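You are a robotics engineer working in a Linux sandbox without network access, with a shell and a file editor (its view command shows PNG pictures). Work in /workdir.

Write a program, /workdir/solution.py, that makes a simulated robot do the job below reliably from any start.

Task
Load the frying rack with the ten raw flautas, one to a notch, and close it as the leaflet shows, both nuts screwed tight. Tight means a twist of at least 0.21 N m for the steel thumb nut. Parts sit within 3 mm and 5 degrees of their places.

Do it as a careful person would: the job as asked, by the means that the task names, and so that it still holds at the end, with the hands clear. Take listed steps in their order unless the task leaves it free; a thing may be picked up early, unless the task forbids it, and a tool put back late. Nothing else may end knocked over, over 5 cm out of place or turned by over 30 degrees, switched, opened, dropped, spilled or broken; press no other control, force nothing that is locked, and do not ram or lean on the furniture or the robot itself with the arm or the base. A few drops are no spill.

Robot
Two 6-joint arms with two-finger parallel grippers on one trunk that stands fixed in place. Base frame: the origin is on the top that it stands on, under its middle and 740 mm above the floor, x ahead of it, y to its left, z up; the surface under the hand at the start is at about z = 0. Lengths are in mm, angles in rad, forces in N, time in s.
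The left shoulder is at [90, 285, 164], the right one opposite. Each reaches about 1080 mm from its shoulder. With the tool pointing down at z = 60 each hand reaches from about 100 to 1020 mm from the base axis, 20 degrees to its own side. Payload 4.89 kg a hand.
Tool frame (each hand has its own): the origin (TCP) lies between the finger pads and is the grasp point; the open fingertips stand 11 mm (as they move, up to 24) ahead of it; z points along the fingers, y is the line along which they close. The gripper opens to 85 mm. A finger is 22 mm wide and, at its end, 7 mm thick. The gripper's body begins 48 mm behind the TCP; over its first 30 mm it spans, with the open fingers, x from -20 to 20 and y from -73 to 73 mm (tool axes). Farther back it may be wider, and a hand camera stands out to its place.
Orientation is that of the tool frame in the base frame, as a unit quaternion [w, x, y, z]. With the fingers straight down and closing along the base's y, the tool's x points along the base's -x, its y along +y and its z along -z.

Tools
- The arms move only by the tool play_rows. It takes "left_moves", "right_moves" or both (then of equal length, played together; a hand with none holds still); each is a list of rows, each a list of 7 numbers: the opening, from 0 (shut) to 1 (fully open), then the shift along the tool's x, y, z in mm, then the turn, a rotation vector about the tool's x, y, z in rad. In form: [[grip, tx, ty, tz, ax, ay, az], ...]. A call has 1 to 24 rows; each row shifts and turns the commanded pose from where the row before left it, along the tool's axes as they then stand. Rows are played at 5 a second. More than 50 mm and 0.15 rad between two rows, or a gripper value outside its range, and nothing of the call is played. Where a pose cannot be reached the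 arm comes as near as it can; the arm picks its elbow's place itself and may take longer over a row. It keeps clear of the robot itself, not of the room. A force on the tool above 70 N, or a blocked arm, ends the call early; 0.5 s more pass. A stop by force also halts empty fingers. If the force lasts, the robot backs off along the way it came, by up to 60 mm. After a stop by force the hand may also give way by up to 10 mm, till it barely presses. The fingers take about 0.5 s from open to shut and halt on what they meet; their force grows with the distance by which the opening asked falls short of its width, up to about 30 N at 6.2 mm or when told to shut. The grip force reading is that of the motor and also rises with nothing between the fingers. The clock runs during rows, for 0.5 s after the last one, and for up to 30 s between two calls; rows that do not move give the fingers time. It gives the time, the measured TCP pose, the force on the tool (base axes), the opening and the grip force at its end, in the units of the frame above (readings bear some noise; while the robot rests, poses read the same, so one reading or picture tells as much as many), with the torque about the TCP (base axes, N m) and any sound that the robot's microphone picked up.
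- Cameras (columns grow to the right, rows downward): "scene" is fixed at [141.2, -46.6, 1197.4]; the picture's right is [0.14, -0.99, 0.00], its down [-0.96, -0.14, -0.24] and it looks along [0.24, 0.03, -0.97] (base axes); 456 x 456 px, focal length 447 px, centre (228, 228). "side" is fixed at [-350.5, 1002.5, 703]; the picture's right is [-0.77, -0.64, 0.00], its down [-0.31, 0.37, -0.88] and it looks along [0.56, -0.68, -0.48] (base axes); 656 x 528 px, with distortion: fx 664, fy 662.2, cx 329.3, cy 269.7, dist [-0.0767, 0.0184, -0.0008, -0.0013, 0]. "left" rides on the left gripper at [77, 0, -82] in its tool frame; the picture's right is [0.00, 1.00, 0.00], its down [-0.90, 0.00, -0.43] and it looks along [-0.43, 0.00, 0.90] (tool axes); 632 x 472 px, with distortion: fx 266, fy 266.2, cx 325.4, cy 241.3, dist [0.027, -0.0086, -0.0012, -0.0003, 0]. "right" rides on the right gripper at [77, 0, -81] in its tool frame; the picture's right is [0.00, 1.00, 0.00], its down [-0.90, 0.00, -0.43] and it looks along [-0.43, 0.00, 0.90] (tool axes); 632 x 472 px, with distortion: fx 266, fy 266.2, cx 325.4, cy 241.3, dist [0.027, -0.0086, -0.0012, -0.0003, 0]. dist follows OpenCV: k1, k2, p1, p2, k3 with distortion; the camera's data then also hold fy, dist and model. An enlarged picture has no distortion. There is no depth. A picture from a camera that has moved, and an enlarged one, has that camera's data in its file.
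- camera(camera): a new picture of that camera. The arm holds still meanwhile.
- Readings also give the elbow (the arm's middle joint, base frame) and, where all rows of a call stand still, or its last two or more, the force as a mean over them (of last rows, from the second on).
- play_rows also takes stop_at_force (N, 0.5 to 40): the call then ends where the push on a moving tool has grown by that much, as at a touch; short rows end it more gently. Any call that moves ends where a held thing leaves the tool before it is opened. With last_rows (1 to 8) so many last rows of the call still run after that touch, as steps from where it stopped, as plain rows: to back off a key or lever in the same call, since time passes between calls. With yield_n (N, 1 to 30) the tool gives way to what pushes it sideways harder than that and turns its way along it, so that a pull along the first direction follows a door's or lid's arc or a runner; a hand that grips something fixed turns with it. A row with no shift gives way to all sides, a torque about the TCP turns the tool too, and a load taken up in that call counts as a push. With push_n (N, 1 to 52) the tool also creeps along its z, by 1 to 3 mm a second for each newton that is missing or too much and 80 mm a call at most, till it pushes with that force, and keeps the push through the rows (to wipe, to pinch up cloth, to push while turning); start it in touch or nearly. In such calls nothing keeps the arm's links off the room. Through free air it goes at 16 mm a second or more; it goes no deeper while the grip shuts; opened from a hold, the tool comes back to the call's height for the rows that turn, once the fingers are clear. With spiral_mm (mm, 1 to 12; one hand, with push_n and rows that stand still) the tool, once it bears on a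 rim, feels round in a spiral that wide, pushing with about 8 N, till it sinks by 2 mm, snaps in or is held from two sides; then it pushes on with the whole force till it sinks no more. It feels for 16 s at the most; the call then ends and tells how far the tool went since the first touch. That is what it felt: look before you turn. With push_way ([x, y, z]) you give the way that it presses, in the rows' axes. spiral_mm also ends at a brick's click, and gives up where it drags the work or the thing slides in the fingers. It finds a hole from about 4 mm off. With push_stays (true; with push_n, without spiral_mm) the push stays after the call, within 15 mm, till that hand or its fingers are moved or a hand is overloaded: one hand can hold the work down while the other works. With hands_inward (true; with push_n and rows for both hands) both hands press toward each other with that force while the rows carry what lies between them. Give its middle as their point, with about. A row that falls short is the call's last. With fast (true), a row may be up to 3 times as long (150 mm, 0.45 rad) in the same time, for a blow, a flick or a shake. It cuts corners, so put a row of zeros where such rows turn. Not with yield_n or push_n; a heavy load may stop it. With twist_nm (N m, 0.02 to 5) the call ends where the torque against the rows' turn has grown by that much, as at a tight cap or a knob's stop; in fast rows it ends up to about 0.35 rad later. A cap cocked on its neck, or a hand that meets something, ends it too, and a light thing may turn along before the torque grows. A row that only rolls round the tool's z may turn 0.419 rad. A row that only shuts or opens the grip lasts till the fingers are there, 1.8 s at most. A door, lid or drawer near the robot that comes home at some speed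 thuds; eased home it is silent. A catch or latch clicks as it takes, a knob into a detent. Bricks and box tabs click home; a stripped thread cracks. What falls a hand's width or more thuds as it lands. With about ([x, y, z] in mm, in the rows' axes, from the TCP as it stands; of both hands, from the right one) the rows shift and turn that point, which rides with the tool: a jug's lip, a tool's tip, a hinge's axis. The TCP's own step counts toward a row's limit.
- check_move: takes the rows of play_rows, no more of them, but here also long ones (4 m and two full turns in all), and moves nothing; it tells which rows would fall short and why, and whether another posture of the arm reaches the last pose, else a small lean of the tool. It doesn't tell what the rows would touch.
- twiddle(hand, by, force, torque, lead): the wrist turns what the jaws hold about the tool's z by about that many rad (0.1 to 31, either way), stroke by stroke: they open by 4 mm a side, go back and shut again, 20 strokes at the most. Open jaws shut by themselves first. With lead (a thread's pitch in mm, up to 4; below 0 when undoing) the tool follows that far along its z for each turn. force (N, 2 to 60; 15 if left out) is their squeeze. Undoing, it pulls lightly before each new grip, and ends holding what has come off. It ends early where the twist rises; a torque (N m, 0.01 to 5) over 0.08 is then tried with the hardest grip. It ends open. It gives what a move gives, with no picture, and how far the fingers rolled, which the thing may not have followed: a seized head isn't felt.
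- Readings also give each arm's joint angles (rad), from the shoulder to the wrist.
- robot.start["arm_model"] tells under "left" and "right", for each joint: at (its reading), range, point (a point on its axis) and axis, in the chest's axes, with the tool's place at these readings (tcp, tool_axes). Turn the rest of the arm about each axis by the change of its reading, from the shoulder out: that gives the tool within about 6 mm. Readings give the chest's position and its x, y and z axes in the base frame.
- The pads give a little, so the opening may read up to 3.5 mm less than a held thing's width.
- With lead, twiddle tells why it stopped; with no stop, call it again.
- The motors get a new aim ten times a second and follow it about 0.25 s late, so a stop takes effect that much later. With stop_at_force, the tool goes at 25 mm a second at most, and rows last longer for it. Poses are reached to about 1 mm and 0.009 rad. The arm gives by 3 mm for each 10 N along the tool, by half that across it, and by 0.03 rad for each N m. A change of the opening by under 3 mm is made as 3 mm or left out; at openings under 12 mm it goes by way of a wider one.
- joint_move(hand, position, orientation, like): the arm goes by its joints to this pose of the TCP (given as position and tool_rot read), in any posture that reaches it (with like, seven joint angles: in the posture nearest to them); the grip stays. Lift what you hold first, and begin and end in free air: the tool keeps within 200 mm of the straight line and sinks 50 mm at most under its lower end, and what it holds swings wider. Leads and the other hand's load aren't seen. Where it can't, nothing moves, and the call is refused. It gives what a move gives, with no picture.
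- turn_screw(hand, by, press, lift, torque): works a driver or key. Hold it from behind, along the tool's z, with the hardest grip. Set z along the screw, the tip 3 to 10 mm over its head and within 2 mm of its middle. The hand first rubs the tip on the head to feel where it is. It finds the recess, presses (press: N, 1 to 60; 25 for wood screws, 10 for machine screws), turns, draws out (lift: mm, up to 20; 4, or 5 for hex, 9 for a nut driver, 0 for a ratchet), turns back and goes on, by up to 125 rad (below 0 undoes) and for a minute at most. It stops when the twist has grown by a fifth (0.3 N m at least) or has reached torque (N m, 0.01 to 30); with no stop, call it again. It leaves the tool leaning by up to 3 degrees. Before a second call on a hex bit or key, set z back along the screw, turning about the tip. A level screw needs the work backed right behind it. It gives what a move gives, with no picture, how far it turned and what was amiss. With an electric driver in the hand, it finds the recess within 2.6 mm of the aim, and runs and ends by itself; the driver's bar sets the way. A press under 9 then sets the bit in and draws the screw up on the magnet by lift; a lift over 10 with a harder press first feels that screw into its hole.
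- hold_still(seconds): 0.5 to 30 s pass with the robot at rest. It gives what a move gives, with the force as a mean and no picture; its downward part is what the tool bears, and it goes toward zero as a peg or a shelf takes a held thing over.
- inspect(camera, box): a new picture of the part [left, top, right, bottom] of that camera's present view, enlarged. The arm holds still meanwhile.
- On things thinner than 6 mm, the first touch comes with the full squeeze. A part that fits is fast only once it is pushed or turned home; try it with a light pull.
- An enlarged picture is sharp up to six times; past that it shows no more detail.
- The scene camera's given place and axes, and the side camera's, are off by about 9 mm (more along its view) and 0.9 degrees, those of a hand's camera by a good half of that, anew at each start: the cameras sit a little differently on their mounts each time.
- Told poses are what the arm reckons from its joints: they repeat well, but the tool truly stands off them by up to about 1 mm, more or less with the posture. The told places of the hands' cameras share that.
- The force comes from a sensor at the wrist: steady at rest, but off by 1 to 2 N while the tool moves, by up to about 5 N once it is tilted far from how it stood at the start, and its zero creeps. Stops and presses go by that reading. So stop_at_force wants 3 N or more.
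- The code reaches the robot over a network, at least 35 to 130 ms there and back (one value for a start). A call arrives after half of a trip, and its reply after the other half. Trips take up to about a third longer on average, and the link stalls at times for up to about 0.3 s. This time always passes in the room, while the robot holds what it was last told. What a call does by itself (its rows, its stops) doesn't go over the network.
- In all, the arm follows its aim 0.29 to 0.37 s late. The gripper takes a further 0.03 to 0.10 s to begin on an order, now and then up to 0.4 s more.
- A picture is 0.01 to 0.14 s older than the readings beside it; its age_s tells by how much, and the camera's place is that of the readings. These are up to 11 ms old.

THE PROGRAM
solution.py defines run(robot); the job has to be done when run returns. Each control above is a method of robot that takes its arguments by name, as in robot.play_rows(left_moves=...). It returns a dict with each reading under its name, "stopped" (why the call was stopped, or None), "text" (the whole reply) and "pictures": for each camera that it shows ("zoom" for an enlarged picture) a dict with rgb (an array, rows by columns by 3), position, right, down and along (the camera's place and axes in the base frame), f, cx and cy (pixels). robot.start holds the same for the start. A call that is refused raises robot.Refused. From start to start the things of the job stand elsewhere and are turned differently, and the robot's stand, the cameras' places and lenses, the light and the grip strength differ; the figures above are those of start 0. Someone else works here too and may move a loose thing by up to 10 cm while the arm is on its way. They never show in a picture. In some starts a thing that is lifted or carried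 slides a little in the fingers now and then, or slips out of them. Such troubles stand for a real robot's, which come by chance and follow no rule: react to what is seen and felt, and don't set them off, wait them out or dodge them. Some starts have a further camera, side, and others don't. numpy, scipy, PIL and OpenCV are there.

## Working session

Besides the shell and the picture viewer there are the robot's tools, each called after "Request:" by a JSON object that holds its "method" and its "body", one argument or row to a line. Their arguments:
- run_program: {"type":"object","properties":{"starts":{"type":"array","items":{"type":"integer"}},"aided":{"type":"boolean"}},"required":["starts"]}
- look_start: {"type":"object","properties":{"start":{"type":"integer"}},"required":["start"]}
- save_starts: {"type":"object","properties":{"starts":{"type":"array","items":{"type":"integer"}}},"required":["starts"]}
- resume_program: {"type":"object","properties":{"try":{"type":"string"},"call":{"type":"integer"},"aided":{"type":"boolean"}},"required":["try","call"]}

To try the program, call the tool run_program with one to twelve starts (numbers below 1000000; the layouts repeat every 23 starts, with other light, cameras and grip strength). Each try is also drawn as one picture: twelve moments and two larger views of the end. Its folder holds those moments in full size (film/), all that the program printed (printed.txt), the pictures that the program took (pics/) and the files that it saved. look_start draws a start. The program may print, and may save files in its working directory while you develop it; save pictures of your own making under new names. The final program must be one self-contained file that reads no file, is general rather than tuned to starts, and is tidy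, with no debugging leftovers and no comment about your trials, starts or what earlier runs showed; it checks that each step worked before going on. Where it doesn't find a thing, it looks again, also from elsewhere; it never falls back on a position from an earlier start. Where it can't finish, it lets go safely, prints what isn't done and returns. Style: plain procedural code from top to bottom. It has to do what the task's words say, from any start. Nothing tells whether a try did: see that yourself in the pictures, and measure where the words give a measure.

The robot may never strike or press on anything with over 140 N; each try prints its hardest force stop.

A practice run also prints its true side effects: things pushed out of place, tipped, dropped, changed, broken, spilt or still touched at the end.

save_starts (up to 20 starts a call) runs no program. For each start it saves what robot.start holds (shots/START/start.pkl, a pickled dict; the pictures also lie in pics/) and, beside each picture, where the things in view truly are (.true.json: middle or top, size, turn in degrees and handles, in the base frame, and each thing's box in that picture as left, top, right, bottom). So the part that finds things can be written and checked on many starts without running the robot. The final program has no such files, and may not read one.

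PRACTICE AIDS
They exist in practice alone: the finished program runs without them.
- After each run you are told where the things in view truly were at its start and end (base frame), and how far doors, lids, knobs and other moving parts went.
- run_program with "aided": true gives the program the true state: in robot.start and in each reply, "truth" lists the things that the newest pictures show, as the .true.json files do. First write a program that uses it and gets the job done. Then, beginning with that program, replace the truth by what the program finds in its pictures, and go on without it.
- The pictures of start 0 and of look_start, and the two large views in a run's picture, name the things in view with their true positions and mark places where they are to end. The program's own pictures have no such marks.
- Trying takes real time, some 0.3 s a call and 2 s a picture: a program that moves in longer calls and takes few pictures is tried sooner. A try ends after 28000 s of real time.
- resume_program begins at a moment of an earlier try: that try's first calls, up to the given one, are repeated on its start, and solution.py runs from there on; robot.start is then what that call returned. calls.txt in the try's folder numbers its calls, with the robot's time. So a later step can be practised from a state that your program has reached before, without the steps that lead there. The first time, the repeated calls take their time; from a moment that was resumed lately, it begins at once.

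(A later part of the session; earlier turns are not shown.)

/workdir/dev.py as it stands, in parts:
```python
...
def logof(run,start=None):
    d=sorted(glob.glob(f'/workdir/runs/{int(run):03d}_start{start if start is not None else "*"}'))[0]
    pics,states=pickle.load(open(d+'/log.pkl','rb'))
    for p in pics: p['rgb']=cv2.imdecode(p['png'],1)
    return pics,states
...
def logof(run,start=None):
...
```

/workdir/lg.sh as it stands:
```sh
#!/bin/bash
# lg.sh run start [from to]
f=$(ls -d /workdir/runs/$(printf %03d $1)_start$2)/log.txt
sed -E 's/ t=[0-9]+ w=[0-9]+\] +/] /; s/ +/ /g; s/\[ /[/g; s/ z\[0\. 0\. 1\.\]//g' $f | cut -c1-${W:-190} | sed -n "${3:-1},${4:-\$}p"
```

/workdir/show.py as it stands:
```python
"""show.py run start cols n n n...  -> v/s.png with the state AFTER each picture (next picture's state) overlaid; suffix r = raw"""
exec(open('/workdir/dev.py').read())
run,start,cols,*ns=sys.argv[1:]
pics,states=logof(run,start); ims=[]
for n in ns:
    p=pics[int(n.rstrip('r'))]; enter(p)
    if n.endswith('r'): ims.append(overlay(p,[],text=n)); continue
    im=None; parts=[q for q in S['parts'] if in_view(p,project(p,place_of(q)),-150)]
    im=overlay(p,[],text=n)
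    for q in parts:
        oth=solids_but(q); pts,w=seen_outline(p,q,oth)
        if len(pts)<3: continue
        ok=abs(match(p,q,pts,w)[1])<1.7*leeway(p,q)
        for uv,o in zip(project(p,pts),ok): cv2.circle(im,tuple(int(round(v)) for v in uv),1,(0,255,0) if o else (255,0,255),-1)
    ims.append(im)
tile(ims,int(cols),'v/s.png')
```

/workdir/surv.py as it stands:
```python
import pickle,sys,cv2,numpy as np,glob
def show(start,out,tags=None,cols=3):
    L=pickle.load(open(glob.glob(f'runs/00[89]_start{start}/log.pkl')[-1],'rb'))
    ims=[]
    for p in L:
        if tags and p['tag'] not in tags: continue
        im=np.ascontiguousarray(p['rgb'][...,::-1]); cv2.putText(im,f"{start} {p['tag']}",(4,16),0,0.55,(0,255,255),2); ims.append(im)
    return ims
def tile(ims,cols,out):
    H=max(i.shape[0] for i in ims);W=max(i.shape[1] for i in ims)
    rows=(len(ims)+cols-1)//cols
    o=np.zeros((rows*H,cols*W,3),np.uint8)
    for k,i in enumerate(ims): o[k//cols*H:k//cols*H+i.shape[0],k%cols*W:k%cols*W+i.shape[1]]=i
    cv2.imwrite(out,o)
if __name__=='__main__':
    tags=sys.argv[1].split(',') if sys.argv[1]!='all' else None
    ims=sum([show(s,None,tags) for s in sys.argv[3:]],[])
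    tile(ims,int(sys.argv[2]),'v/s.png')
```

Request:
{"method": "run_program", "body": {
  "starts": [207,208,211,214,215,221,222,226]
}}

```text
start 207: the program ran to its end; ended at 1365 s after 694 calls; force stops 0; side effects: none; picture: runs/038_start207/film.png
truly, at the start (base frame, mm): rack base middle [321.0, -19.0, 59.0], turned 122.0 degrees; raw flauta middle [276.0, 389.0, 20.0], turned -89.0 degrees; raw flauta middle [277.0, 342.0, 20.0], turned -89.0 degrees; raw flauta middle [278.0, 295.0, 20.0], turned -89.0 degrees; raw flauta middle [279.0, 248.0, 20.0], turned -89.0 degrees; raw flauta middle [280.0, 201.0, 20.0], turned -89.0 degrees; dark spacer middle [184.0, -269.0, 15.0], turned -94.0 degrees; dark spacer middle [190.0, -226.0, 15.0], turned -153.0 degrees; raw flauta middle [426.0, 392.0, 20.0], turned -89.0 degrees; raw flauta middle [427.0, 345.0, 20.0], turned -89.0 degrees; raw flauta middle [428.0, 298.0, 20.0], turned -89.0 degrees; raw flauta middle [429.0, 251.0, 20.0], turned -89.0 degrees; raw flauta middle [430.0, 204.0, 20.0], turned -89.0 degrees; dark spacer middle [238.0, -311.0, 23.0], turned -90.0 degrees; dark spacer middle [186.0, -356.0, 10.0], turned -92.0 degrees; notched tier middle [315.0, -345.0, 31.0], turned -90.0 degrees
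truly, at the end (base frame, mm): rack base middle [320.0, -20.0, 59.0], turned 121.0 degrees; raw flauta middle [362.0, -89.0, 26.0], turned -58.0 degrees; raw flauta middle [278.0, 49.0, 26.0], turned -59.0 degrees; raw flauta middle [300.0, 14.0, 26.0], turned -59.0 degrees; raw flauta middle [341.0, -54.0, 26.0], turned -58.0 degrees; raw flauta middle [320.0, -20.0, 26.0], turned -58.0 degrees; dark spacer middle [384.0, -125.0, 29.0], turned -143.0 degrees; dark spacer middle [257.0, 84.0, 67.0], turned -110.0 degrees; raw flauta middle [362.0, -89.0, 64.0], turned -58.0 degrees; raw flauta middle [321.0, -21.0, 64.0], turned -58.0 degrees; raw flauta middle [297.0, 14.0, 64.0], turned -59.0 degrees; raw flauta middle [277.0, 50.0, 64.0], turned -58.0 degrees; raw flauta middle [342.0, -54.0, 64.0], turned -59.0 degrees; dark spacer middle [256.0, 84.0, 29.0], turned -44.0 degrees; dark spacer middle [384.0, -125.0, 67.0], turned -6.0 degrees; notched tier middle [320.0, -19.0, 54.0], turned 121.0 degrees
Trying again: the spacer left the fingers
The rack is loaded and closed, and both nuts are tight.

start 208: the program ran to its end; ended at 1690 s after 888 calls; force stops 0; side effects: none; picture: runs/038_start208/film.png
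truly, at the start (base frame, mm): rack base middle [327.0, -8.0, 59.0], turned -174.0 degrees; raw flauta middle [295.0, 391.0, 20.0], turned -91.0 degrees; raw flauta middle [294.0, 344.0, 20.0], turned -91.0 degrees; raw flauta middle [293.0, 297.0, 20.0], turned -91.0 degrees; raw flauta middle [292.0, 251.0, 20.0], turned -91.0 degrees; raw flauta middle [292.0, 204.0, 20.0], turned -91.0 degrees; dark spacer middle [223.0, -166.0, 10.0], turned -174.0 degrees; dark spacer middle [350.0, -132.0, 15.0], turned -37.0 degrees; raw flauta middle [445.0, 389.0, 20.0], turned -91.0 degrees; raw flauta middle [444.0, 342.0, 20.0], turned -91.0 degrees; raw flauta middle [443.0, 295.0, 20.0], turned -91.0 degrees; raw flauta middle [442.0, 248.0, 20.0], turned -91.0 degrees; raw flauta middle [442.0, 201.0, 20.0], turned -91.0 degrees; dark spacer middle [176.0, -302.0, 15.0], turned 50.0 degrees; dark spacer middle [195.0, -345.0, 10.0], turned 88.0 degrees; notched tier middle [315.0, -345.0, 31.0], turned -90.0 degrees
truly, at the end (base frame, mm): rack base middle [327.0, -8.0, 59.0], turned -174.0 degrees; raw flauta middle [246.0, -18.0, 26.0], turned -174.0 degrees; raw flauta middle [327.0, -9.0, 26.0], turned -174.0 degrees; raw flauta middle [287.0, -14.0, 26.0], turned -174.0 degrees; raw flauta middle [367.0, -3.0, 26.0], turned -174.0 degrees; raw flauta middle [407.0, -1.0, 26.0], turned -175.0 degrees; dark spacer middle [206.0, -21.0, 29.0], turned -18.0 degrees; raw flauta middle [246.0, -17.0, 64.0], turned -174.0 degrees; raw flauta middle [327.0, -8.0, 64.0], turned -174.0 degrees; raw flauta middle [367.0, -4.0, 64.0], turned -174.0 degrees; raw flauta middle [407.0, 0.0, 64.0], turned -174.0 degrees; raw flauta middle [286.0, -12.0, 64.0], turned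 -174.0 degrees; dark spacer middle [449.0, 4.0, 67.0], turned -92.0 degrees; notched tier middle [327.0, -8.0, 54.0], turned 6.0 degrees; cover grid middle [327.0, -8.0, 86.0], turned 6.0 degrees; rack handle middle [327.0, -9.0, 132.0], turned 6.0 degrees
Trying again: the flauta isn't where it was
The rack is loaded and closed, and both nuts are tight.

start 211: the program ran to its end; ended at 1206 s after 713 calls; force stops 0; side effects: none; picture: runs/038_start211/film.png
truly, at the start (base frame, mm): rack base middle [317.0, 107.0, 59.0], turned 34.0 degrees; raw flauta middle [283.0, 493.0, 20.0], turned -91.0 degrees; raw flauta middle [283.0, 446.0, 20.0], turned -91.0 degrees; raw flauta middle [282.0, 399.0, 20.0], turned -91.0 degrees; raw flauta middle [282.0, 352.0, 20.0], turned -91.0 degrees; raw flauta middle [282.0, 305.0, 20.0], turned -91.0 degrees; dark spacer middle [182.0, -69.0, 15.0], turned -122.0 degrees; dark spacer middle [360.0, -65.0, 15.0], turned 134.0 degrees; raw flauta middle [433.0, 491.0, 20.0], turned -91.0 degrees; raw flauta middle [433.0, 444.0, 20.0], turned -91.0 degrees; raw flauta middle [432.0, 397.0, 20.0], turned -91.0 degrees; raw flauta middle [432.0, 350.0, 20.0], turned -91.0 degrees; raw flauta middle [432.0, 303.0, 20.0], turned -91.0 degrees; dark spacer middle [184.0, -339.0, 10.0], turned 96.0 degrees; dark spacer middle [228.0, -273.0, 23.0], turned -163.0 degrees; notched tier middle [315.0, -245.0, 31.0], turned -90.0 degrees
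truly, at the end (base frame, mm): rack base middle [318.0, 106.0, 59.0], turned 34.0 degrees; raw flauta middle [249.0, 61.0, 26.0], turned -146.0 degrees; raw flauta middle [385.0, 150.0, 26.0], turned -146.0 degrees; raw flauta middle [283.0, 83.0, 26.0], turned -146.0 degrees; raw flauta middle [351.0, 128.0, 26.0], turned -146.0 degrees; raw flauta middle [317.0, 105.0, 26.0], turned -146.0 degrees; dark spacer middle [216.0, 38.0, 29.0], turned -109.0 degrees; dark spacer middle [420.0, 173.0, 29.0], turned 161.0 degrees; raw flauta middle [387.0, 151.0, 64.0], turned -148.0 degrees; raw flauta middle [351.0, 130.0, 64.0], turned -146.0 degrees; raw flauta middle [251.0, 61.0, 64.0], turned -146.0 degrees; raw flauta middle [284.0, 83.0, 64.0], turned -146.0 degrees; raw flauta middle [317.0, 107.0, 64.0], turned -146.0 degrees; dark spacer middle [419.0, 173.0, 67.0], turned -125.0 degrees; dark spacer middle [216.0, 38.0, 67.0], turned -108.0 degrees; notched tier middle [318.0, 107.0, 55.0], turned -146.0 degrees
Trying again: the flauta isn't where it was
Trying again: the grid catches on a post
Trying again: the grid catches on a post
Trying again: the grid left the fingers
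Stopped, as the rack isn't to be found. Not yet in place: handle, nut, nut.

start 214: the program ran to its end; ended at 1371 s after 675 calls; force stops 0; side effects: none; picture: runs/038_start214/film.png
truly, at the start (base frame, mm): rack base middle [339.0, 52.0, 59.0], turned 176.0 degrees; raw flauta middle [276.0, 478.0, 20.0], turned -86.0 degrees; raw flauta middle [279.0, 431.0, 20.0], turned -86.0 degrees; raw flauta middle [282.0, 384.0, 20.0], turned -86.0 degrees; raw flauta middle [285.0, 337.0, 20.0], turned -86.0 degrees; raw flauta middle [288.0, 290.0, 20.0], turned -86.0 degrees; dark spacer middle [177.0, -74.0, 15.0], turned -111.0 degrees; dark spacer middle [184.0, -123.0, 10.0], turned -78.0 degrees; raw flauta middle [425.0, 488.0, 20.0], turned -86.0 degrees; raw flauta middle [428.0, 441.0, 20.0], turned -86.0 degrees; raw flauta middle [431.0, 394.0, 20.0], turned -86.0 degrees; raw flauta middle [434.0, 347.0, 20.0], turned -86.0 degrees; raw flauta middle [438.0, 300.0, 20.0], turned -86.0 degrees; dark spacer middle [195.0, -279.0, 15.0], turned 154.0 degrees; dark spacer middle [137.0, -211.0, 15.0], turned -21.0 degrees; notched tier middle [315.0, -245.0, 31.0], turned -90.0 degrees
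truly, at the end (base frame, mm): rack base middle [339.0, 51.0, 59.0], turned 176.0 degrees; raw flauta middle [419.0, 46.0, 26.0], turned 176.0 degrees; raw flauta middle [380.0, 48.0, 26.0], turned 176.0 degrees; raw flauta middle [300.0, 54.0, 26.0], turned 176.0 degrees; raw flauta middle [259.0, 59.0, 26.0], turned 176.0 degrees; raw flauta middle [340.0, 51.0, 26.0], turned 176.0 degrees; dark spacer middle [217.0, 61.0, 29.0], turned -104.0 degrees; dark spacer middle [460.0, 42.0, 67.0], turned -42.0 degrees; raw flauta middle [339.0, 52.0, 64.0], turned 176.0 degrees; raw flauta middle [298.0, 55.0, 64.0], turned 176.0 degrees; raw flauta middle [258.0, 58.0, 64.0], turned 176.0 degrees; raw flauta middle [380.0, 49.0, 64.0], turned 176.0 degrees; raw flauta middle [421.0, 46.0, 64.0], turned 176.0 degrees; dark spacer middle [460.0, 43.0, 29.0], turned -177.0 degrees; notched tier middle [339.0, 52.0, 55.0], turned 176.0 degrees; cover grid middle [339.0, 51.0, 86.0], turned -4.0 degrees
The rack is loaded and closed, and both nuts are tight.

start 215: the program ran to its end; ended at 1552 s after 825 calls; force stops 0; side effects: none; picture: runs/038_start215/film.png
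truly, at the start (base frame, mm): rack base middle [323.0, 44.0, 59.0], turned -31.0 degrees; raw flauta middle [294.0, 437.0, 20.0], turned -94.0 degrees; raw flauta middle [290.0, 390.0, 20.0], turned -94.0 degrees; raw flauta middle [287.0, 343.0, 20.0], turned -94.0 degrees; raw flauta middle [283.0, 296.0, 20.0], turned -94.0 degrees; raw flauta middle [280.0, 249.0, 20.0], turned -94.0 degrees; dark spacer middle [294.0, -132.0, 15.0], turned -105.0 degrees; dark spacer middle [244.0, -113.0, 10.0], turned -7.0 degrees; raw flauta middle [443.0, 426.0, 20.0], turned -94.0 degrees; raw flauta middle [440.0, 379.0, 20.0], turned -94.0 degrees; raw flauta middle [437.0, 332.0, 20.0], turned -94.0 degrees; raw flauta middle [433.0, 285.0, 20.0], turned -94.0 degrees; raw flauta middle [430.0, 238.0, 20.0], turned -94.0 degrees; dark spacer middle [157.0, -271.0, 15.0], turned 20.0 degrees; dark spacer middle [166.0, -369.0, 15.0], turned 178.0 degrees; notched tier middle [315.0, -295.0, 31.0], turned -90.0 degrees
truly, at the end (base frame, mm): rack base middle [323.0, 43.0, 59.0], turned -31.0 degrees; raw flauta middle [359.0, 23.0, 64.0], turned 149.0 degrees; raw flauta middle [324.0, 44.0, 64.0], turned -31.0 degrees; raw flauta middle [359.0, 23.0, 26.0], turned 149.0 degrees; raw flauta middle [323.0, 42.0, 26.0], turned 149.0 degrees; raw flauta middle [392.0, 2.0, 26.0], turned 149.0 degrees; dark spacer middle [218.0, 105.0, 29.0], turned -140.0 degrees; raw flauta middle [289.0, 65.0, 64.0], turned 150.0 degrees; raw flauta middle [255.0, 85.0, 64.0], turned 149.0 degrees; raw flauta middle [289.0, 64.0, 26.0], turned 149.0 degrees; raw flauta middle [254.0, 84.0, 26.0], turned 149.0 degrees; raw flauta middle [394.0, 2.0, 64.0], turned 149.0 degrees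; dark spacer middle [427.0, -19.0, 29.0], turned 8.0 degrees; dark spacer middle [218.0, 105.0, 67.0], turned -128.0 degrees; notched tier middle [324.0, 43.0, 55.0], turned -31.0 degrees; cover grid middle [323.0, 43.0, 86.0], turned -31.0 degrees
Trying again: the flauta left the fingers
Trying again: the arm can't get where it was sent
Trying again: the nut left the fingers
The rack is loaded and closed, and both nuts are tight.

start 221: the program ran to its end; ended at 1547 s after 757 calls; force stops 0; side effects: none; picture: runs/038_start221/film.png
truly, at the start (base frame, mm): rack base middle [372.0, 153.0, 59.0], turned 4.0 degrees; raw flauta middle [272.0, 468.0, 20.0], turned -88.0 degrees; raw flauta middle [273.0, 421.0, 20.0], turned -88.0 degrees; raw flauta middle [275.0, 374.0, 20.0], turned -88.0 degrees; raw flauta middle [277.0, 327.0, 20.0], turned -88.0 degrees; raw flauta middle [278.0, 280.0, 20.0], turned -88.0 degrees; dark spacer middle [225.0, -62.0, 10.0], turned 5.0 degrees; dark spacer middle [280.0, 20.0, 15.0], turned 106.0 degrees; raw flauta middle [422.0, 473.0, 20.0], turned -88.0 degrees; raw flauta middle [423.0, 426.0, 20.0], turned -88.0 degrees; raw flauta middle [425.0, 379.0, 20.0], turned -88.0 degrees; raw flauta middle [427.0, 332.0, 20.0], turned -88.0 degrees; raw flauta middle [428.0, 285.0, 20.0], turned -88.0 degrees; dark spacer middle [143.0, -231.0, 15.0], turned -164.0 degrees; dark spacer middle [167.0, -310.0, 15.0], turned 39.0 degrees; notched tier middle [315.0, -245.0, 31.0], turned -90.0 degrees
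truly, at the end (base frame, mm): rack base middle [372.0, 152.0, 59.0], turned 5.0 degrees; raw flauta middle [330.0, 149.0, 26.0], turned -175.0 degrees; raw flauta middle [291.0, 147.0, 26.0], turned -176.0 degrees; raw flauta middle [371.0, 153.0, 26.0], turned -175.0 degrees; raw flauta middle [412.0, 156.0, 26.0], turned -175.0 degrees; raw flauta middle [452.0, 159.0, 26.0], turned -175.0 degrees; dark spacer middle [493.0, 162.0, 67.0], turned -78.0 degrees; dark spacer middle [250.0, 142.0, 29.0], turned 132.0 degrees; raw flauta middle [454.0, 159.0, 64.0], turned -176.0 degrees; raw flauta middle [412.0, 156.0, 64.0], turned -175.0 degrees; raw flauta middle [371.0, 153.0, 64.0], turned -175.0 degrees; raw flauta middle [291.0, 147.0, 64.0], turned -175.0 degrees; raw flauta middle [331.0, 150.0, 64.0], turned -175.0 degrees; dark spacer middle [250.0, 142.0, 67.0], turned -128.0 degrees; dark spacer middle [494.0, 162.0, 29.0], turned 24.0 degrees; notched tier middle [372.0, 153.0, 55.0], turned -176.0 degrees
The rack is loaded and closed, and both nuts are tight.

start 222: the program ran to its end; ended at 2203 s after 1014 calls; force stops 0; side effects: none; picture: runs/038_start222/film.png
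truly, at the start (base frame, mm): rack base middle [348.0, 20.0, 59.0], turned 15.0 degrees; raw flauta middle [278.0, 492.0, 20.0], turned -90.0 degrees; raw flauta middle [279.0, 445.0, 20.0], turned -90.0 degrees; raw flauta middle [279.0, 398.0, 20.0], turned -90.0 degrees; raw flauta middle [279.0, 351.0, 20.0], turned -90.0 degrees; raw flauta middle [279.0, 304.0, 20.0], turned -90.0 degrees; dark spacer middle [238.0, -113.0, 23.0], turned -90.0 degrees; dark spacer middle [184.0, -169.0, 10.0], turned 84.0 degrees; raw flauta middle [428.0, 493.0, 20.0], turned -90.0 degrees; raw flauta middle [429.0, 446.0, 20.0], turned -90.0 degrees; raw flauta middle [429.0, 399.0, 20.0], turned -90.0 degrees; raw flauta middle [429.0, 352.0, 20.0], turned -90.0 degrees; raw flauta middle [429.0, 305.0, 20.0], turned -90.0 degrees; dark spacer middle [52.0, -179.0, 15.0], turned -167.0 degrees; dark spacer middle [205.0, -221.0, 15.0], turned -121.0 degrees; notched tier middle [315.0, -245.0, 31.0], turned -90.0 degrees
truly, at the end (base frame, mm): rack base middle [348.0, 19.0, 59.0], turned 15.0 degrees; raw flauta middle [270.0, -2.0, 26.0], turned -164.0 degrees; raw flauta middle [427.0, 41.0, 26.0], turned -164.0 degrees; raw flauta middle [387.0, 32.0, 26.0], turned -164.0 degrees; raw flauta middle [349.0, 20.0, 26.0], turned -164.0 degrees; raw flauta middle [309.0, 9.0, 26.0], turned -164.0 degrees; dark spacer middle [465.0, 52.0, 29.0], turned -78.0 degrees; dark spacer middle [466.0, 52.0, 67.0], turned 8.0 degrees; raw flauta middle [310.0, 9.0, 64.0], turned -165.0 degrees; raw flauta middle [347.0, 20.0, 64.0], turned -165.0 degrees; raw flauta middle [269.0, -2.0, 64.0], turned -164.0 degrees; raw flauta middle [387.0, 30.0, 64.0], turned -164.0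 degrees; raw flauta middle [427.0, 42.0, 64.0], turned -164.0 degrees; dark spacer middle [231.0, -13.0, 67.0], turned 178.0 degrees; dark spacer middle [231.0, -13.0, 29.0], turned -92.0 degrees; notched tier middle [348.0, 19.0, 55.0], turned -165.0 degrees
Trying again: the flauta isn't where it was
Trying again: the fingers had no room round a nut
Trying again: the fingers had no room round a nut
Trying again: the fingers had no room round a nut
Trying again: the fingers had no room round a nut
Trying again: the fingers had no room round a nut
Trying again: the fingers had no room round a nut
Trying again: the fingers had no room round a nut
Trying again: the fingers had no room round a nut
Trying again: the fingers had no room round a nut
Trying again: the fingers had no room round a nut
Trying again: the fingers had no room round a nut
Trying again: the fingers had no room round a nut
Trying again: the fingers had no room round a nut
Trying again: the fingers had no room round a nut
The rack is loaded and closed, and both nuts are tight.

start 226: the program ran to its end; ended at 1868 s after 1212 calls; force stops 0; side effects: none; picture: runs/038_start226/film.png
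truly, at the start (base frame, mm): rack base middle [331.0, 81.0, 59.0], turned -121.0 degrees; raw flauta middle [287.0, 474.0, 20.0], turned -90.0 degrees; raw flauta middle [287.0, 427.0, 20.0], turned -90.0 degrees; raw flauta middle [287.0, 380.0, 20.0], turned -90.0 degrees; raw flauta middle [287.0, 333.0, 20.0], turned -90.0 degrees; raw flauta middle [287.0, 286.0, 20.0], turned -90.0 degrees; dark spacer middle [185.0, -109.0, 10.0], turned -90.0 degrees; dark spacer middle [238.0, -162.0, 23.0], turned -90.0 degrees; raw flauta middle [437.0, 474.0, 20.0], turned -90.0 degrees; raw flauta middle [437.0, 427.0, 20.0], turned -90.0 degrees; raw flauta middle [437.0, 380.0, 20.0], turned -90.0 degrees; raw flauta middle [437.0, 333.0, 20.0], turned -90.0 degrees; raw flauta middle [437.0, 286.0, 20.0], turned -90.0 degrees; dark spacer middle [111.0, -208.0, 15.0], turned 61.0 degrees; dark spacer middle [141.0, -300.0, 15.0], turned 26.0 degrees; notched tier middle [315.0, -245.0, 31.0], turned -90.0 degrees
truly, at the end (base frame, mm): rack base middle [331.0, 81.0, 59.0], turned -121.0 degrees; raw flauta middle [289.0, 11.0, 26.0], turned -121.0 degrees; raw flauta middle [331.0, 80.0, 26.0], turned -121.0 degrees; raw flauta middle [310.0, 47.0, 26.0], turned -121.0 degrees; raw flauta middle [352.0, 115.0, 26.0], turned -121.0 degrees; raw flauta middle [373.0, 150.0, 26.0], turned -121.0 degrees; dark spacer middle [394.0, 186.0, 67.0], turned 142.0 degrees; dark spacer middle [269.0, -24.0, 29.0], turned -65.0 degrees; raw flauta middle [352.0, 117.0, 64.0], turned -121.0 degrees; raw flauta middle [373.0, 149.0, 64.0], turned -121.0 degrees; raw flauta middle [289.0, 11.0, 64.0], turned -121.0 degrees; raw flauta middle [330.0, 82.0, 64.0], turned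 -120.0 degrees; raw flauta middle [310.0, 46.0, 64.0], turned -120.0 degrees; dark spacer middle [269.0, -24.0, 67.0], turned 40.0 degrees; notched tier middle [331.0, 81.0, 55.0], turned -121.0 degrees; cover grid middle [420.0, -245.0, 24.0], turned -90.0 degrees
Trying again: the grid isn't where it was
Trying again: the grid isn't where it was
Trying again: the grid isn't where it was
Trying again: the grid isn't where it was
Trying again: the grid isn't where it was
Trying again: the grid isn't where it was
Trying again: the grid isn't where it was
Trying again: the grid isn't where it was
Trying again: the grid isn't where it was
Trying again: the grid isn't where it was
Trying again: the grid isn't where it was
Trying again: the grid isn't where it was
Trying again: the grid isn't where it was
Trying again: the grid isn't where it was
Trying again: the grid isn't where it was
Trying again: the grid isn't where it was
Trying again: the grid isn't where it was
Trying again: the grid isn't where it was
Trying again: the grid isn't where it was
Stopped, as a grid wouldn't go into its place. Not yet in place: grid, handle, nut, nut.
```

```bash
cd /workdir; for s in 211 226 222 215; do python3 -c "
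exec(open('/workdir/dev.py').read()); logof(38,$s)"; done; n=$(grep -n "FILL grid" runs/038_start211/log.txt | head -1 | cut -d: -f1); W=200 ./lg.sh 38 211 $n | grep -vE "travel|back_off|put_in F" | sed -E 's/ err\[[^]]*\]//' | head -150
```

```text
[571] ==== FILL grid [0. 0. 81.5]
[572] follow_rack -> pic105 base[317.7 107.4 0.6] yaw34. L0.71
[572] sits -> True spacer L0.82 [0. 1.49 -0.4 ]
[572] ==== FILL grid [0. 0. 81.5]
[573] set_opening -> 54.4 None at [408.7 190.5 179.9] F[2.2 -1.6 0.3] M[0.24 0.13 0. ] w54.7 g0.1
[574] choose_grip -> right [grid[420.5 -244.8 19. ] yaw90.1 L0.81, T[398. -244.8 37. ] yaw0.00 lean[0. -0.], 44.40]
[577] refit -> True [pic106] grid[420.7 -244.6 19.7] yaw90.0 L0.63
[578] feel -> False at [399. -245.3 82.5] F[-0.6 -1.1 -0.4] M[0.17 -0.08 0. ] w54.7 g0.2
[579] refit -> True [pic106, pic107] grid[420.8 -244.6 19.7] yaw90.0 L0.62
[581] feel -> True at [398.8 -245.3 38.5] F[0.1 -0.3 0. ] M[0.06 -0.02 0.01] w54.5 g0.0
[582] set_opening -> 0 None at [398.6 -245.3 38.6] F[-0.8 0.1 -0.3] M[0.07 -0.13 0.11] w44.8 g26.3
[584] choose_seat -> [F[0. 0. 81.5], 0]
[588] follow_rack -> pic108 base[317.7 107.1 0.5] yaw34. L0.70
[588] look_in_hand -> True pic108 [-21.81 0.09 18.94] rot[3. 2. -1000.] kept 0.60 slid 0.58 [-22.21 0.05 19.09]
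[589] feel -> False at [330.4 89.1 147.4] F[-0.4 0. -3.6] M[-0.04 -0.09 0.02] w44.8 g26.4
[590] follow_rack -> pic109 base[317.5 107.3 0.6] yaw34. L0.66
[590] look_in_hand -> True pic109 [-21.82 0.2 18.94] rot[3. 3. -1000.] kept 0.60 slid 0.55 [-22.34 0.06 19.22]
[592] feel -> False at [330.4 89.1 135.5] F[-1.1 -0.7 -2.9] M[0. -0.09 0.01] w44.8 g26.5
[593] feel -> True at [330.3 88.9 134.2] F[-0.7 -0.5 -3.9] M[0.04 -0.14 0. ] w44.8 g26.1
[594] rub False at [330.4 88.7 132.4] F[-0.4 -0.4 -3.8] M[0.02 -0.1 -0.01] w44.8 g26.5 [0.41 -0.82 -0.31]
[595] feel -> False at [330.4 88.4 131.2] F[-0.6 -0.9 -1. ] M[-0.08 0.21 0.02] w44.8 g26.3
[596] feel -> True at [330.3 88.7 120.2] F[0.1 0.1 -3.5] M[-0.01 -0.08 -0.01] w44.4 g25.7
[597] rub False at [330.7 89.2 119. ] F[-0.9 0.1 -3.1] M[-0.02 -0.08 -0.05] w44.4 g25.5 [0.69 -0.31 0.25]
[598] feel -> True at [330.5 89.2 116.9] F[-1.9 -1.1 0.7] M[-0.02 -0.02 -0.12] w44.4 g25.6
[599] rub False at [330.3 89.3 116.6] F[0.7 3.4 0.3] M[0.16 -0.17 -0.04] w44.4 g25.3 [0.32 -0.26 1.15]
[600] rub False at [330.3 89.1 116.1] F[1.3 1.3 2.3] M[0.11 0.09 -0.08] w44.4 g25.7 [0.32 -0.46 0.65]
[601] rub False at [330.1 89.3 116. ] F[-1.7 -1.3 4.3] M[0.18 -0.17 -0.14] w44.4 g25.1 [0.12 -0.26 0.55]
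[602] rub False at [330.5 88.8 116.1] F[0.5 0.3 1.1] M[0.27 -0.33 -0.17] w44.4 g25.5 [0.52 -0.76 0.65]
[603] rub False at [330.4 89.3 116. ] F[-0.4 0.8 -0.9] M[0.3 -0.27 -0.06] w44.4 g25.1 [0.42 -0.26 0.55]
[604] rub False at [330.3 89.2 115.7] F[1.3 2.6 -1.2] M[0.24 -0.2 -0.13] w44.4 g25.2 [0.32 -0.36 0.25]
[605] feel -> True at [330.2 89.2 115.6] F[0.1 0.2 -1.4] M[0.07 -0.14 -0.01] w44.4 g25.4
[606] rub False at [330.9 89.3 115.7] F[-2. -1.6 3.5] M[0.18 -0.06 -0.06] w44.4 g24.8 [0.7 -0.61 1.57]
[607] rub False at [330.3 89.9 115.4] F[-0.5 -2.3 1.9] M[0.38 -0.29 -0.1 ] w44.4 g25.3 [0.1 -0.01 1.27]
[608] rub False at [330.4 89.3 115.2] F[-1.8 -3.3 0.1] M[0.26 -0.28 -0.07] w44.4 g25.2 [0.2 -0.61 1.07]
[609] rub False at [330.9 89.6 115. ] F[-1.6 -2.7 2.5] M[0.2 -0.03 -0.02] w44.4 g25.0 [0.7 -0.31 0.87]
[610] rub False at [330.2 89.5 114.8] F[-1.4 -1.8 -1.1] M[0.16 -0.23 -0.09] w44.4 g25.7 [-0. -0.41 0.67]
[611] feel -> True at [330.1 89.3 114.7] F[-0.9 -1.3 -2. ] M[0.22 -0.25 0.01] w44.4 g25.0
[612] rub False at [330.2 88.7 114.5] F[-0.9 -0.3 2.1] M[0.08 0. -0.17] w44.4 g25.1 [0.09 -1.03 1.25]
[613] rub False at [329.6 89.5 114.1] F[-1.2 -1.1 2.5] M[0.26 -0.25 -0.09] w44.4 g24.8 [-0.51 -0.23 0.85]
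[614] rub False at [329.8 89.3 113.8] F[-0.7 0. 0.6] M[0.07 -0.19 -0.1 ] w44.4 g25.5 [-0.31 -0.43 0.55]
[614] slide_down raised Setback the grid catches on a post
[614] put_in raised Setback the grid catches on a post
[616] ==== FILL grid [0. 0. 81.5]
[617] choose_seat -> [F[0. 0. 81.5], 0]
[620] follow_rack -> pic110 base[317.4 107.2 0.7] yaw34. L0.65
[620] look_in_hand -> True pic110 [-22.81 0.97 21.54] rot[33. -106. -994.] kept 0.13 slid 0.25 [-22.81 0.97 21.54]
[621] feel -> False at [328.4 88.4 149.9] F[0.3 -1.2 -3.4] M[0.13 -0.01 0.02] w44.4 g24.8
[622] follow_rack -> pic111 base[317.6 107.3 0.7] yaw34. L0.60
[622] look_in_hand -> True pic111 [-22.44 1.46 15.23] rot[61. -149. -987.] kept 0.29 slid 0.53 [-22.44 1.46 15.23]
[624] feel -> True at [328.8 88.4 132.4] F[0.5 -0.9 -3.5] M[0.05 0.08 0.05] w44.4 g25.3
[625] rub False at [329.1 88.4 131.5] F[-2.1 -3.3 -3.3] M[0.15 -0.13 0.02] w44.4 g24.8 [0.05 -0.74 0.61]
[626] feel -> False at [329. 88.5 132.6] F[-0.5 -1.6 -4.4] M[0.18 -0.06 0.07] w44.4 g24.8
[627] feel -> False at [329. 88.5 129.1] F[0.1 -2.1 -2.5] M[0.21 0.11 0.06] w44.0 g24.1
[628] feel -> True at [328.7 89.2 123.1] F[-0.9 -0.6 -3.3] M[0.16 -0.14 0.12] w43.5 g22.5
[629] rub False at [328.9 89. 122.8] F[-1.5 2.2 -1.7] M[0.26 -0.1 0.29] w43.5 g22.5 [0.08 0.11 1.12]
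[630] feel -> True at [328.6 89.2 122. ] F[-0.6 -0.5 -3.7] M[0.17 -0.1 0.07] w43.5 g22.4
[631] rub False at [328.2 88.8 121.8] F[-2.5 0.3 -1.2] M[0.41 -0.16 0.26] w43.5 g22.7 [-0.47 -0.5 1.3 ]
[632] rub False at [328.4 88.8 121.3] F[-2.5 0.3 -2.1] M[0.43 -0.24 0.24] w43.5 g22.6 [-0.27 -0.5 0.8 ]
[633] feel -> True at [328.1 88.8 120.2] F[-0.8 -0.6 -2.2] M[0.24 -0.19 0.13] w43.5 g22.9
[634] rub False at [327.8 89.3 118.8] F[-2. -0.9 -2.9] M[0.27 0.04 0.01] w43.5 g22.0 [-0.59 -0.18 0.22]
[635] feel -> True at [327.7 89.3 118.8] F[-0.7 -2.5 -1.6] M[0.19 0.16 0.17] w43.3 g22.2
[636] rub False at [327.8 89.2 118.7] F[-2.9 -1.4 -1.1] M[0.26 0.07 0.07] w43.3 g22.4 [-0.37 -0.31 1.37]
[637] rub False at [327.8 89.1 118.6] F[-2.5 -1.2 -0.6] M[0.28 0.17 0.07] w43.3 g22.3 [-0.37 -0.41 1.27]
[638] rub False at [327.9 89.1 118.4] F[1. -1.6 -2.3] M[0.53 -0.32 0.21] w43.3 g22.5 [-0.27 -0.41 1.07]
[639] feel -> True at [327.8 89.1 118.5] F[-0.4 -2.8 -2. ] M[0.37 -0.03 0.33] w43.3 g22.2
[640] rub False at [328.1 89. 118.1] F[-3.4 -2.2 0.1] M[0.5 -0.17 0.29] w43.3 g22.3 [-0.22 -0.46 1.07]
[641] rub False at [328.1 89. 117.9] F[-2.6 -1.8 0.3] M[0.26 0.18 0.16] w43.3 g22.2 [-0.22 -0.46 0.87]
[642] rub False at [328.2 88.9 117.7] F[-3. -2.1 -0.6] M[0.5 -0.18 0.29] w43.3 g22.7 [-0.12 -0.56 0.67]
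[643] rub False at [328.2 88.9 117.7] F[-2. -0.4 -1.1] M[0.33 0.04 0.04] w43.3 g21.9 [-0.12 -0.56 0.67]
[644] rub False at [328.2 88.9 117.5] F[-0.1 -2.8 0.9] M[0.21 0.21 0.12] w43.3 g22.4 [-0.12 -0.56 0.47]
[645] rub False at [328.3 88.9 117.6] F[-1.1 0.3 -3.6] M[0.34 -0.07 0.18] w43.3 g22.7 [-0.02 -0.56 0.57]
[646] feel -> True at [328.2 88.9 117.7] F[-0.4 -2.1 -3.1] M[0.48 -0.28 0.3 ] w43.3 g22.4
[647] rub False at [328.3 88.9 117.4] F[-1.2 -4. 2.9] M[0.37 0.05 0.22] w43.3 g22.8 [0.09 -0.74 1.17]
[648] rub False at [328.2 88.9 116.9] F[0. -1.5 -0.9] M[0.51 -0.37 0.12] w43.3 g22.6 [-0.01 -0.74 0.67]
[648] slide_down raised Setback the grid catches on a post
[648] put_in raised Setback the grid catches on a post
[650] STOP stopped in row 5 (right hand): the held thing left the tool; the commanded pose is now the measured one [327.9 88.8 175.4] [0.5 -1.4 -1. ]
[652] ==== FILL handle [0. 0. 89.5]
[652] find_rack
[656] look_at -> pic112 [317.64 107.35 0. ]
[656] candidates -> base 0: [319. 106. 8.]0.48 [317. 105. 10.]0.46 [353. 129. 10.]0.43 [336. 117. 6.]0.40 [285. 83. 7.]0.38 [302. 95. 7.]0.37
[660] look_at -> pic113 [480. -22.65 0. ]
[660] candidates -> base 0: [295. 96. 10.]0.38 [318. 106. 0.]0.38 [269. 142. 0.]0.33 [347. 128. 8.]0.30 [290. 148. 9.]0.30 [316. 170. -1.]0.20
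[666] look_at -> pic114 [480. 237.35 0. ]
[666] candidates -> base 0: [321. 106. 8.]0.46 [321. 107. 11.]0.44 [333. 115. 5.]0.42 [301. 93. 10.]0.38 [315. 102. 9.]0.38 [357. 131. 10.]0.34
[670] look_at -> pic115 [317.64 -152.65 0. ]
[670] candidates -> base 0: 
[674] look_at -> pic116 [317.64 367.35 0. ]
[674] candidates -> base 0: 
[679] look_at -> pic117 [91.44 -22.65 0. ]
[679] candidates -> base 0: [292. 91. 8.]0.25 [264. 73. 1.]0.22 [278. 84. -5.]0.21
[683] look_at -> pic118 [91.44 237.35 0. ]
[683] candidates -> base 0: [291. 119. -4.]0.26 [274. 111. -2.]0.24 [288. 80. 2.]0.23 [300. 100. 2.]0.22 [268. 94. -1.]0.21
[687] look_at -> pic119 [317.64 107.35 0. ]
[687] candidates -> base 0: [318. 107. 4.]0.40 [330. 114. 6.]0.34 [298. 94. 7.]0.33 [353. 130. 4.]0.32 [280. 83. -3.]0.31 [372. 143. 2.]0.25
[691] look_at -> pic120 [480. -22.65 0. ]
[691] candidates -> base 0: 
[695] look_at -> pic121 [480. 237.35 0. ]
[695] candidates -> base 0: 
[699] look_at -> pic122 [317.64 -152.65 0. ]
[699] candidates -> base 0: 
[703] look_at -> pic123 [317.64 367.35 0. ]
[703] candidates -> base 0: 
[707] look_at -> pic124 [91.44 -22.65 0. ]
[707] candidates -> base 0: [279. 85. 2.]0.23 [257. 70. 3.]0.21 [275. 86. 3.]0.21 [298. 103. -6.]0.20
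[711] look_at -> pic125 [91.44 237.35 0. ]
[711] candidates -> base 0: [76. 220. -1.]0.25 [76. 178. -1.]0.25 [179. 219. 1.]0.25 [77. 164. 1.]0.24 [120. 219. 2.]0.24 [76. 199. -1.]0.24
[711] find_rack raised GiveUp the rack isn't to be found
[713] END base[317.6 107.3 0.7] yaw34.3 L0.00 
[713] END handle[493.4 -245.2 7. ] yaw90.0 L0.82 
[713] END grid[317.6 107.3 82.2] yaw-145.7 L0.62 seated
[713] END tier[317.6 107.3 44.2] yaw34.3 L0.66 seated
[713] END tray[363. -244.9 0. ] yaw0.0 L0.70 
[713] END spacer[418.4 176.2 67.2] yaw124.3 L0.84 seated
[713] END nut[238.3 -372.8 22.1] yaw-0.0 L0.82 
[713] END nut[150.6 -258.7 13.7] yaw0.0 L0.81 
[713] END spacer[216.9 38.5 67.2] yaw49.3 L0.95 seated
[713] END spacer[418.4 176.2 29.2] yaw49.3 L0.91 seated
[713] END spacer[216.9 38.5 29.2] yaw49.3 L0.86 seated
[713] END flauta[250.8 61.6 26.2] yaw-55.7 L0.77 seated
[713] END flauta[351.1 130.2 26.2] yaw-55.7 L0.80 seated
[713] END flauta[317.6 107.3 26.2] yaw-55.7 L0.87 seated
[713] END flauta[284.2 84.5 26.2] yaw-55.7 L0.66 seated
[713] END flauta[284.2 84.5 64.2] yaw-55.7 L0.75 seated
[713] END flauta[317.6 107.3 64.2] yaw-55.7 L0.70 seated
[713] END flauta[250.8 61.6 64.2] yaw-55.7 L0.74 seated
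[713] END flauta[384.5 153. 64.2] yaw-55.7 L0.90 seated
[713] END flauta[351.1 130.2 64.2] yaw-55.7 L0.78 seated
[713] END board[359. 399.2 0. ] yaw-0.6 L0.74 
[713] END flauta[384.5 153. 26.2] yaw-55.7 L0.86 seated
```

```bash
cd /workdir && n=$(grep -n "FILL grid" runs/038_start226/log.txt | head -1 | cut -d: -f1); W=220 ./lg.sh 38 226 $n | grep -vE "travel|back_off|put_in F" | sed -E 's/ err\[[^]]*\]//' | head -50; grep -m6 "candidates -> grid" runs/038_start226/log.txt | cut -c1-200
```

```text
[568] ==== FILL grid [0. 0. 81.5]
[569] follow_rack -> pic113 base[330.7 81.1 0.2] yaw59. L0.81
[569] sits -> True spacer L0.66 [-0.02 -0.15 -0.84]
[569] ==== FILL grid [0. 0. 81.5]
[570] set_opening -> 54.4 None at [384.5 202.8 180.3] F[-0.1 0.7 -1.7] M[-0.23 -0.11 -0.01] w54.8 g0.1
[571] choose_grip -> right [grid[419.5 -245.1 18.8] yaw90.0 L0.60, T[397. -245.1 36.8] yaw-0.00 lean[-0. -0.], 44.40]
[574] refit -> False [pic114] grid[419.5 -245.1 18.8] yaw90.0 L0.60
[574] forget grid[419.5 -245.1 18.8] yaw90.0 L0.60
[576] ==== FILL grid [0. 0. 81.5]
[580] look_at -> pic115 [419.49 -245.09 0. ]
[580] forget handle[492.7 -245.3 6.4] yaw89.9 L0.76
[580] candidates -> grid 20: [419. -245. 19.]0.70 [419. -266. 18.]0.54 [419. -225. 19.]0.53 [419. -287. 18.]0.46 [419. -204. 19.]0.44 [419. -183. 19.]0.39 [418. -246. 28.]0.36 [420. -266. 30.]0.35 [419. -224. 32.]0.34 [4
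[580] candidates -> handle 8: [375. -214. 20.]0.55 [375. -253. 19.]0.51 [411. -100. 23.]0.47 [375. -235. 20.]0.47 [464. -235. 21.]0.47 [412. -387. 17.]0.41 [374. -286. 4.]0.23 [376. -296. 7.]0.23 [373. -313. 8.]0.23 [389
[584] look_at -> pic116 [419.41 -245.3 18.96]
[584] note grid[419.4 -245.3 19. ] yaw90.0 L0.70 -> True ['grid[419.4 -224.4 18.3] yaw90.0 z[0.01 0.01 1. ] L0.51', 'grid[419.4 -224.4 18.3] yaw90.0 z[0.01 0.01 1. ] L0.51']
[588] look_at -> pic117 [374.96 -214.09 20.29]
[588] note handle[375. -214.1 20.3] yaw90.0 z[1. 0. -0.05] L0.55 -> False ['handle[383. -211.3 90.7] yaw90.2 z[1. 0. 0.02] L0.12', 'handle[382.9 -216.3 90. ] yaw89.5 z[1. -0.01 0.02] L0.12']
[592] look_at -> pic118 [374.9 -253.08 19.21]
[592] note handle[374.9 -253.1 19.2] yaw90.0 z[1. 0. -0.05] L0.51 -> False ['handle[382.7 -243.8 78.7] yaw90.3 z[1. 0.01 0.08] L0.11', 'handle[382.5 -245.5 88.5] yaw89.9 z[1. -0. -0.] L0.12']
[596] look_at -> pic119 [411.14 -99.64 23.21]
[596] note handle[411.1 -99.6 23.2] yaw-0.0 z[-0. -1. -0.05] L0.47 -> False ['handle[411.8 -98.7 14.4] yaw-0.1 z[-0. -0.99 0.11] L0.30', 'handle[412.7 -95. 15.6] yaw-0.2 z[-0. -0.98 -0.19] L0.31']
[600] look_at -> pic120 [374.93 -235.23 19.86]
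[600] note handle[374.9 -235.2 19.9] yaw90.0 z[1. 0. -0.05] L0.47 -> False ['handle[382.7 -233. 94.8] yaw90.1 z[1. 0. -0.04] L0.09', 'handle[382.7 -233.1 93.7] yaw89.9 z[1. -0. -0.03] L0.11']
[600] candidates -> handle 0: [374. -233. 9.]0.54 [374. -254. 11.]0.54 [375. -214. 18.]0.52 [465. -233. 12.]0.50 [381. -219. 14.]0.48 [375. -274. 18.]0.43 [334. -168. 2.]0.28 [330. -168. 2.]0.25 [376. -298. 2.]0.23 [386.
[604] look_at -> pic121 [464.64 -233.06 12.09]
[604] note handle[464.6 -233.1 12.1] yaw-90.0 z[-1. 0. -0.05] L0.50 -> False ['handle[471. -229.3 -38. ] yaw-90.1 z[-0.99 -0. -0.15] L0.22', 'handle[476.9 -229.4 -37.6] yaw-90.0 z[-0.98 0. -0.22] L0.26']
[608] look_at -> pic122 [374.91 -273.64 19.11]
[608] note handle[374.9 -273.6 19.1] yaw90.0 z[1. 0. -0.05] L0.43 -> False ['handle[382.4 -264.2 78.8] yaw89.9 z[1. -0. 0.06] L0.13', 'handle[382.3 -264.4 79.9] yaw89.8 z[1. -0.01 0.04] L0.13']
[608] candidates -> handle 30: [461. -226. 48.]0.49 [378. -262. 47.]0.49 [378. -242. 47.]0.49 [384. -225. 45.]0.46 [462. -241. 41.]0.43 [373. -112. 45.]0.34 [336. -311. 28.]0.24 [368. -206. 34.]0.21 [332. -181. 25.]0.21 
[612] look_at -> pic123 [461.14 -225.68 48.73]
[612] note handle[461.1 -225.7 48.7] yaw-90.0 z[-1. 0. -0.05] L0.50 -> False ['handle[471.9 -229. -1. ] yaw-90.1 z[-0.99 -0. -0.13] L0.22', 'handle[471.8 -234.3 -1.3] yaw-90.1 z[-0.99 0. -0.12] L0.10']
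[616] look_at -> pic124 [377.78 -261.83 47.49]
[616] note handle[377.8 -261.8 47.5] yaw90.0 z[1. 0. -0.05] L0.49 -> False ['handle[388.2 -253.9 130.6] yaw90.7 z[1. 0.02 0.07] L0.10', 'handle[387.8 -252.8 136.2] yaw89.9 z[1. -0.01 0.04] L0.10']
[617] choose_grip -> right [grid[419.6 -245.1 18.7] yaw90.0 L0.60, T[397.1 -245.1 36.7] yaw-0.00 lean[-0. -0.], 44.40]
[620] refit -> False [pic125] grid[419.6 -245.1 18.7] yaw90.0 L0.60
[620] forget grid[419.6 -245.1 18.7] yaw90.0 L0.60
[622] ==== FILL grid [0. 0. 81.5]
[626] look_at -> pic126 [419.55 -245.08 0. ]
[626] candidates -> grid 20: [420. -245. 19.]0.69 [420. -266. 18.]0.54 [420. -225. 19.]0.53 [420. -287. 18.]0.45 [420. -204. 18.]0.43 [420. -307. 19.]0.40 [419. -246. 28.]0.37 [420. -266. 31.]0.34 [419. -225. 31.]0.33 [4
[626] candidates -> handle 8: [493. -245. 7.]0.87 [493. -245. 7.]0.87 [493. -245. 7.]0.87 [375. -214. 21.]0.55 [464. -253. 20.]0.48 [375. -256. 20.]0.48 [492. -235. 9.]0.46 [412. -99. 22.]0.46 [493. -255. 7.]0.45 [373. -
[630] look_at -> pic127 [492.54 -245.31 6.88]
[630] note handle[492.5 -245.3 6.9] yaw90.0 L0.87 -> True ['handle[493. -245.2 6.7] yaw90.0 z[-0.05 -0. 1. ] L0.72', 'handle[493. -245.3 6.6] yaw90.0 z[-0.05 -0. 1. ] L0.72']
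[634] look_at -> pic128 [419.72 -245.37 18.77]
[634] note grid[419.7 -245.4 18.8] yaw90.0 L0.69 -> True ['grid[419.6 -224.5 18.9] yaw90.0 z[0. 0.01 1. ] L0.51', 'grid[419.6 -224.5 18.9] yaw90.0 z[0. 0.01 1. ] L0.51']
[635] choose_grip -> right [grid[419.7 -245.2 18.8] yaw90.0 L0.59, T[442.2 -245.2 36.8] yaw-0.00 lean[-0. -0.], 44.40]
[638] refit -> False [pic129] grid[419.7 -245.2 18.8] yaw90.0 L0.59
[638] forget grid[419.7 -245.2 18.8] yaw90.0 L0.59
[640] ==== FILL grid [0. 0. 81.5]
[644] look_at -> pic130 [419.65 -245.16 0. ]
[644] forget handle[492.8 -245.2 6.6] yaw90.0 L0.86
[35 t=38 w=71]  candidates -> grid 20: [ 420. -245.   18.]0.66 [ 420. -265.   17.]0.48 [ 420. -224.   18.]0.48 [ 315. -245.   19.]0.41 [ 314. -273.   19.]0.29 [ 314. -218.   16.]0.27
[580 t=843 w=1265]  candidates -> grid 20: [ 419. -245.   19.]0.70 [ 419. -266.   18.]0.54 [ 419. -225.   19.]0.53 [ 419. -287.   18.]0.46 [ 419. -204.   19.]0.44 [ 419. -183.   19.]0.39 [ 418. -246. 
[626 t=917 w=1387]  candidates -> grid 20: [ 420. -245.   19.]0.69 [ 420. -266.   18.]0.54 [ 420. -225.   19.]0.53 [ 420. -287.   18.]0.45 [ 420. -204.   18.]0.43 [ 420. -307.   19.]0.40 [ 419. -246. 
[644 t=948 w=1437]  candidates -> grid 20: [ 420. -246.   19.]0.71 [ 420. -266.   18.]0.54 [ 420. -225.   19.]0.52 [ 420. -287.   18.]0.44 [ 420. -204.   19.]0.42 [ 420. -308.   18.]0.39 [ 419. -246. 
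[714 t=1053 w=1606]  candidates -> grid 20: [ 419. -245.   19.]0.69 [ 419. -266.   18.]0.54 [ 419. -225.   19.]0.52 [ 419. -287.   18.]0.45 [ 422. -245.   26.]0.43 [ 419. -204.   19.]0.43 [ 471. -245.
[732 t=1084 w=1656]  candidates -> grid 20: [ 419. -245.   19.]0.70 [ 419. -266.   18.]0.54 [ 419. -225.   19.]0.52 [ 419. -287.   18.]0.45 [ 419. -204.   19.]0.43 [ 419. -308.   19.]0.40 [ 418. -246.
```

```bash
cd /workdir && python3 show.py 38 226 3 114r 114 115 116 125 129 && cp v/s.png v/a.png; python3 show.py 38 211 3 106 108 109 109r 110r 111 111r 112r 119r; grep -h "refit -> .*grid" runs/0[23]*/log.txt | grep -oE "L0\.[0-9]+" | sort | uniq -c | tr '\n' ' '
```

```text
      2 L0.47       1 L0.51       1 L0.54       1 L0.55       3 L0.56       3 L0.58       4 L0.59      11 L0.60       7 L0.61       5 L0.62       3 L0.63       4 L0.64       9 L0.65       9 L0.66       2 L0.67       6 L0.68       4 L0.69       7 L0.70       2 L0.71       4 L0.72 
```

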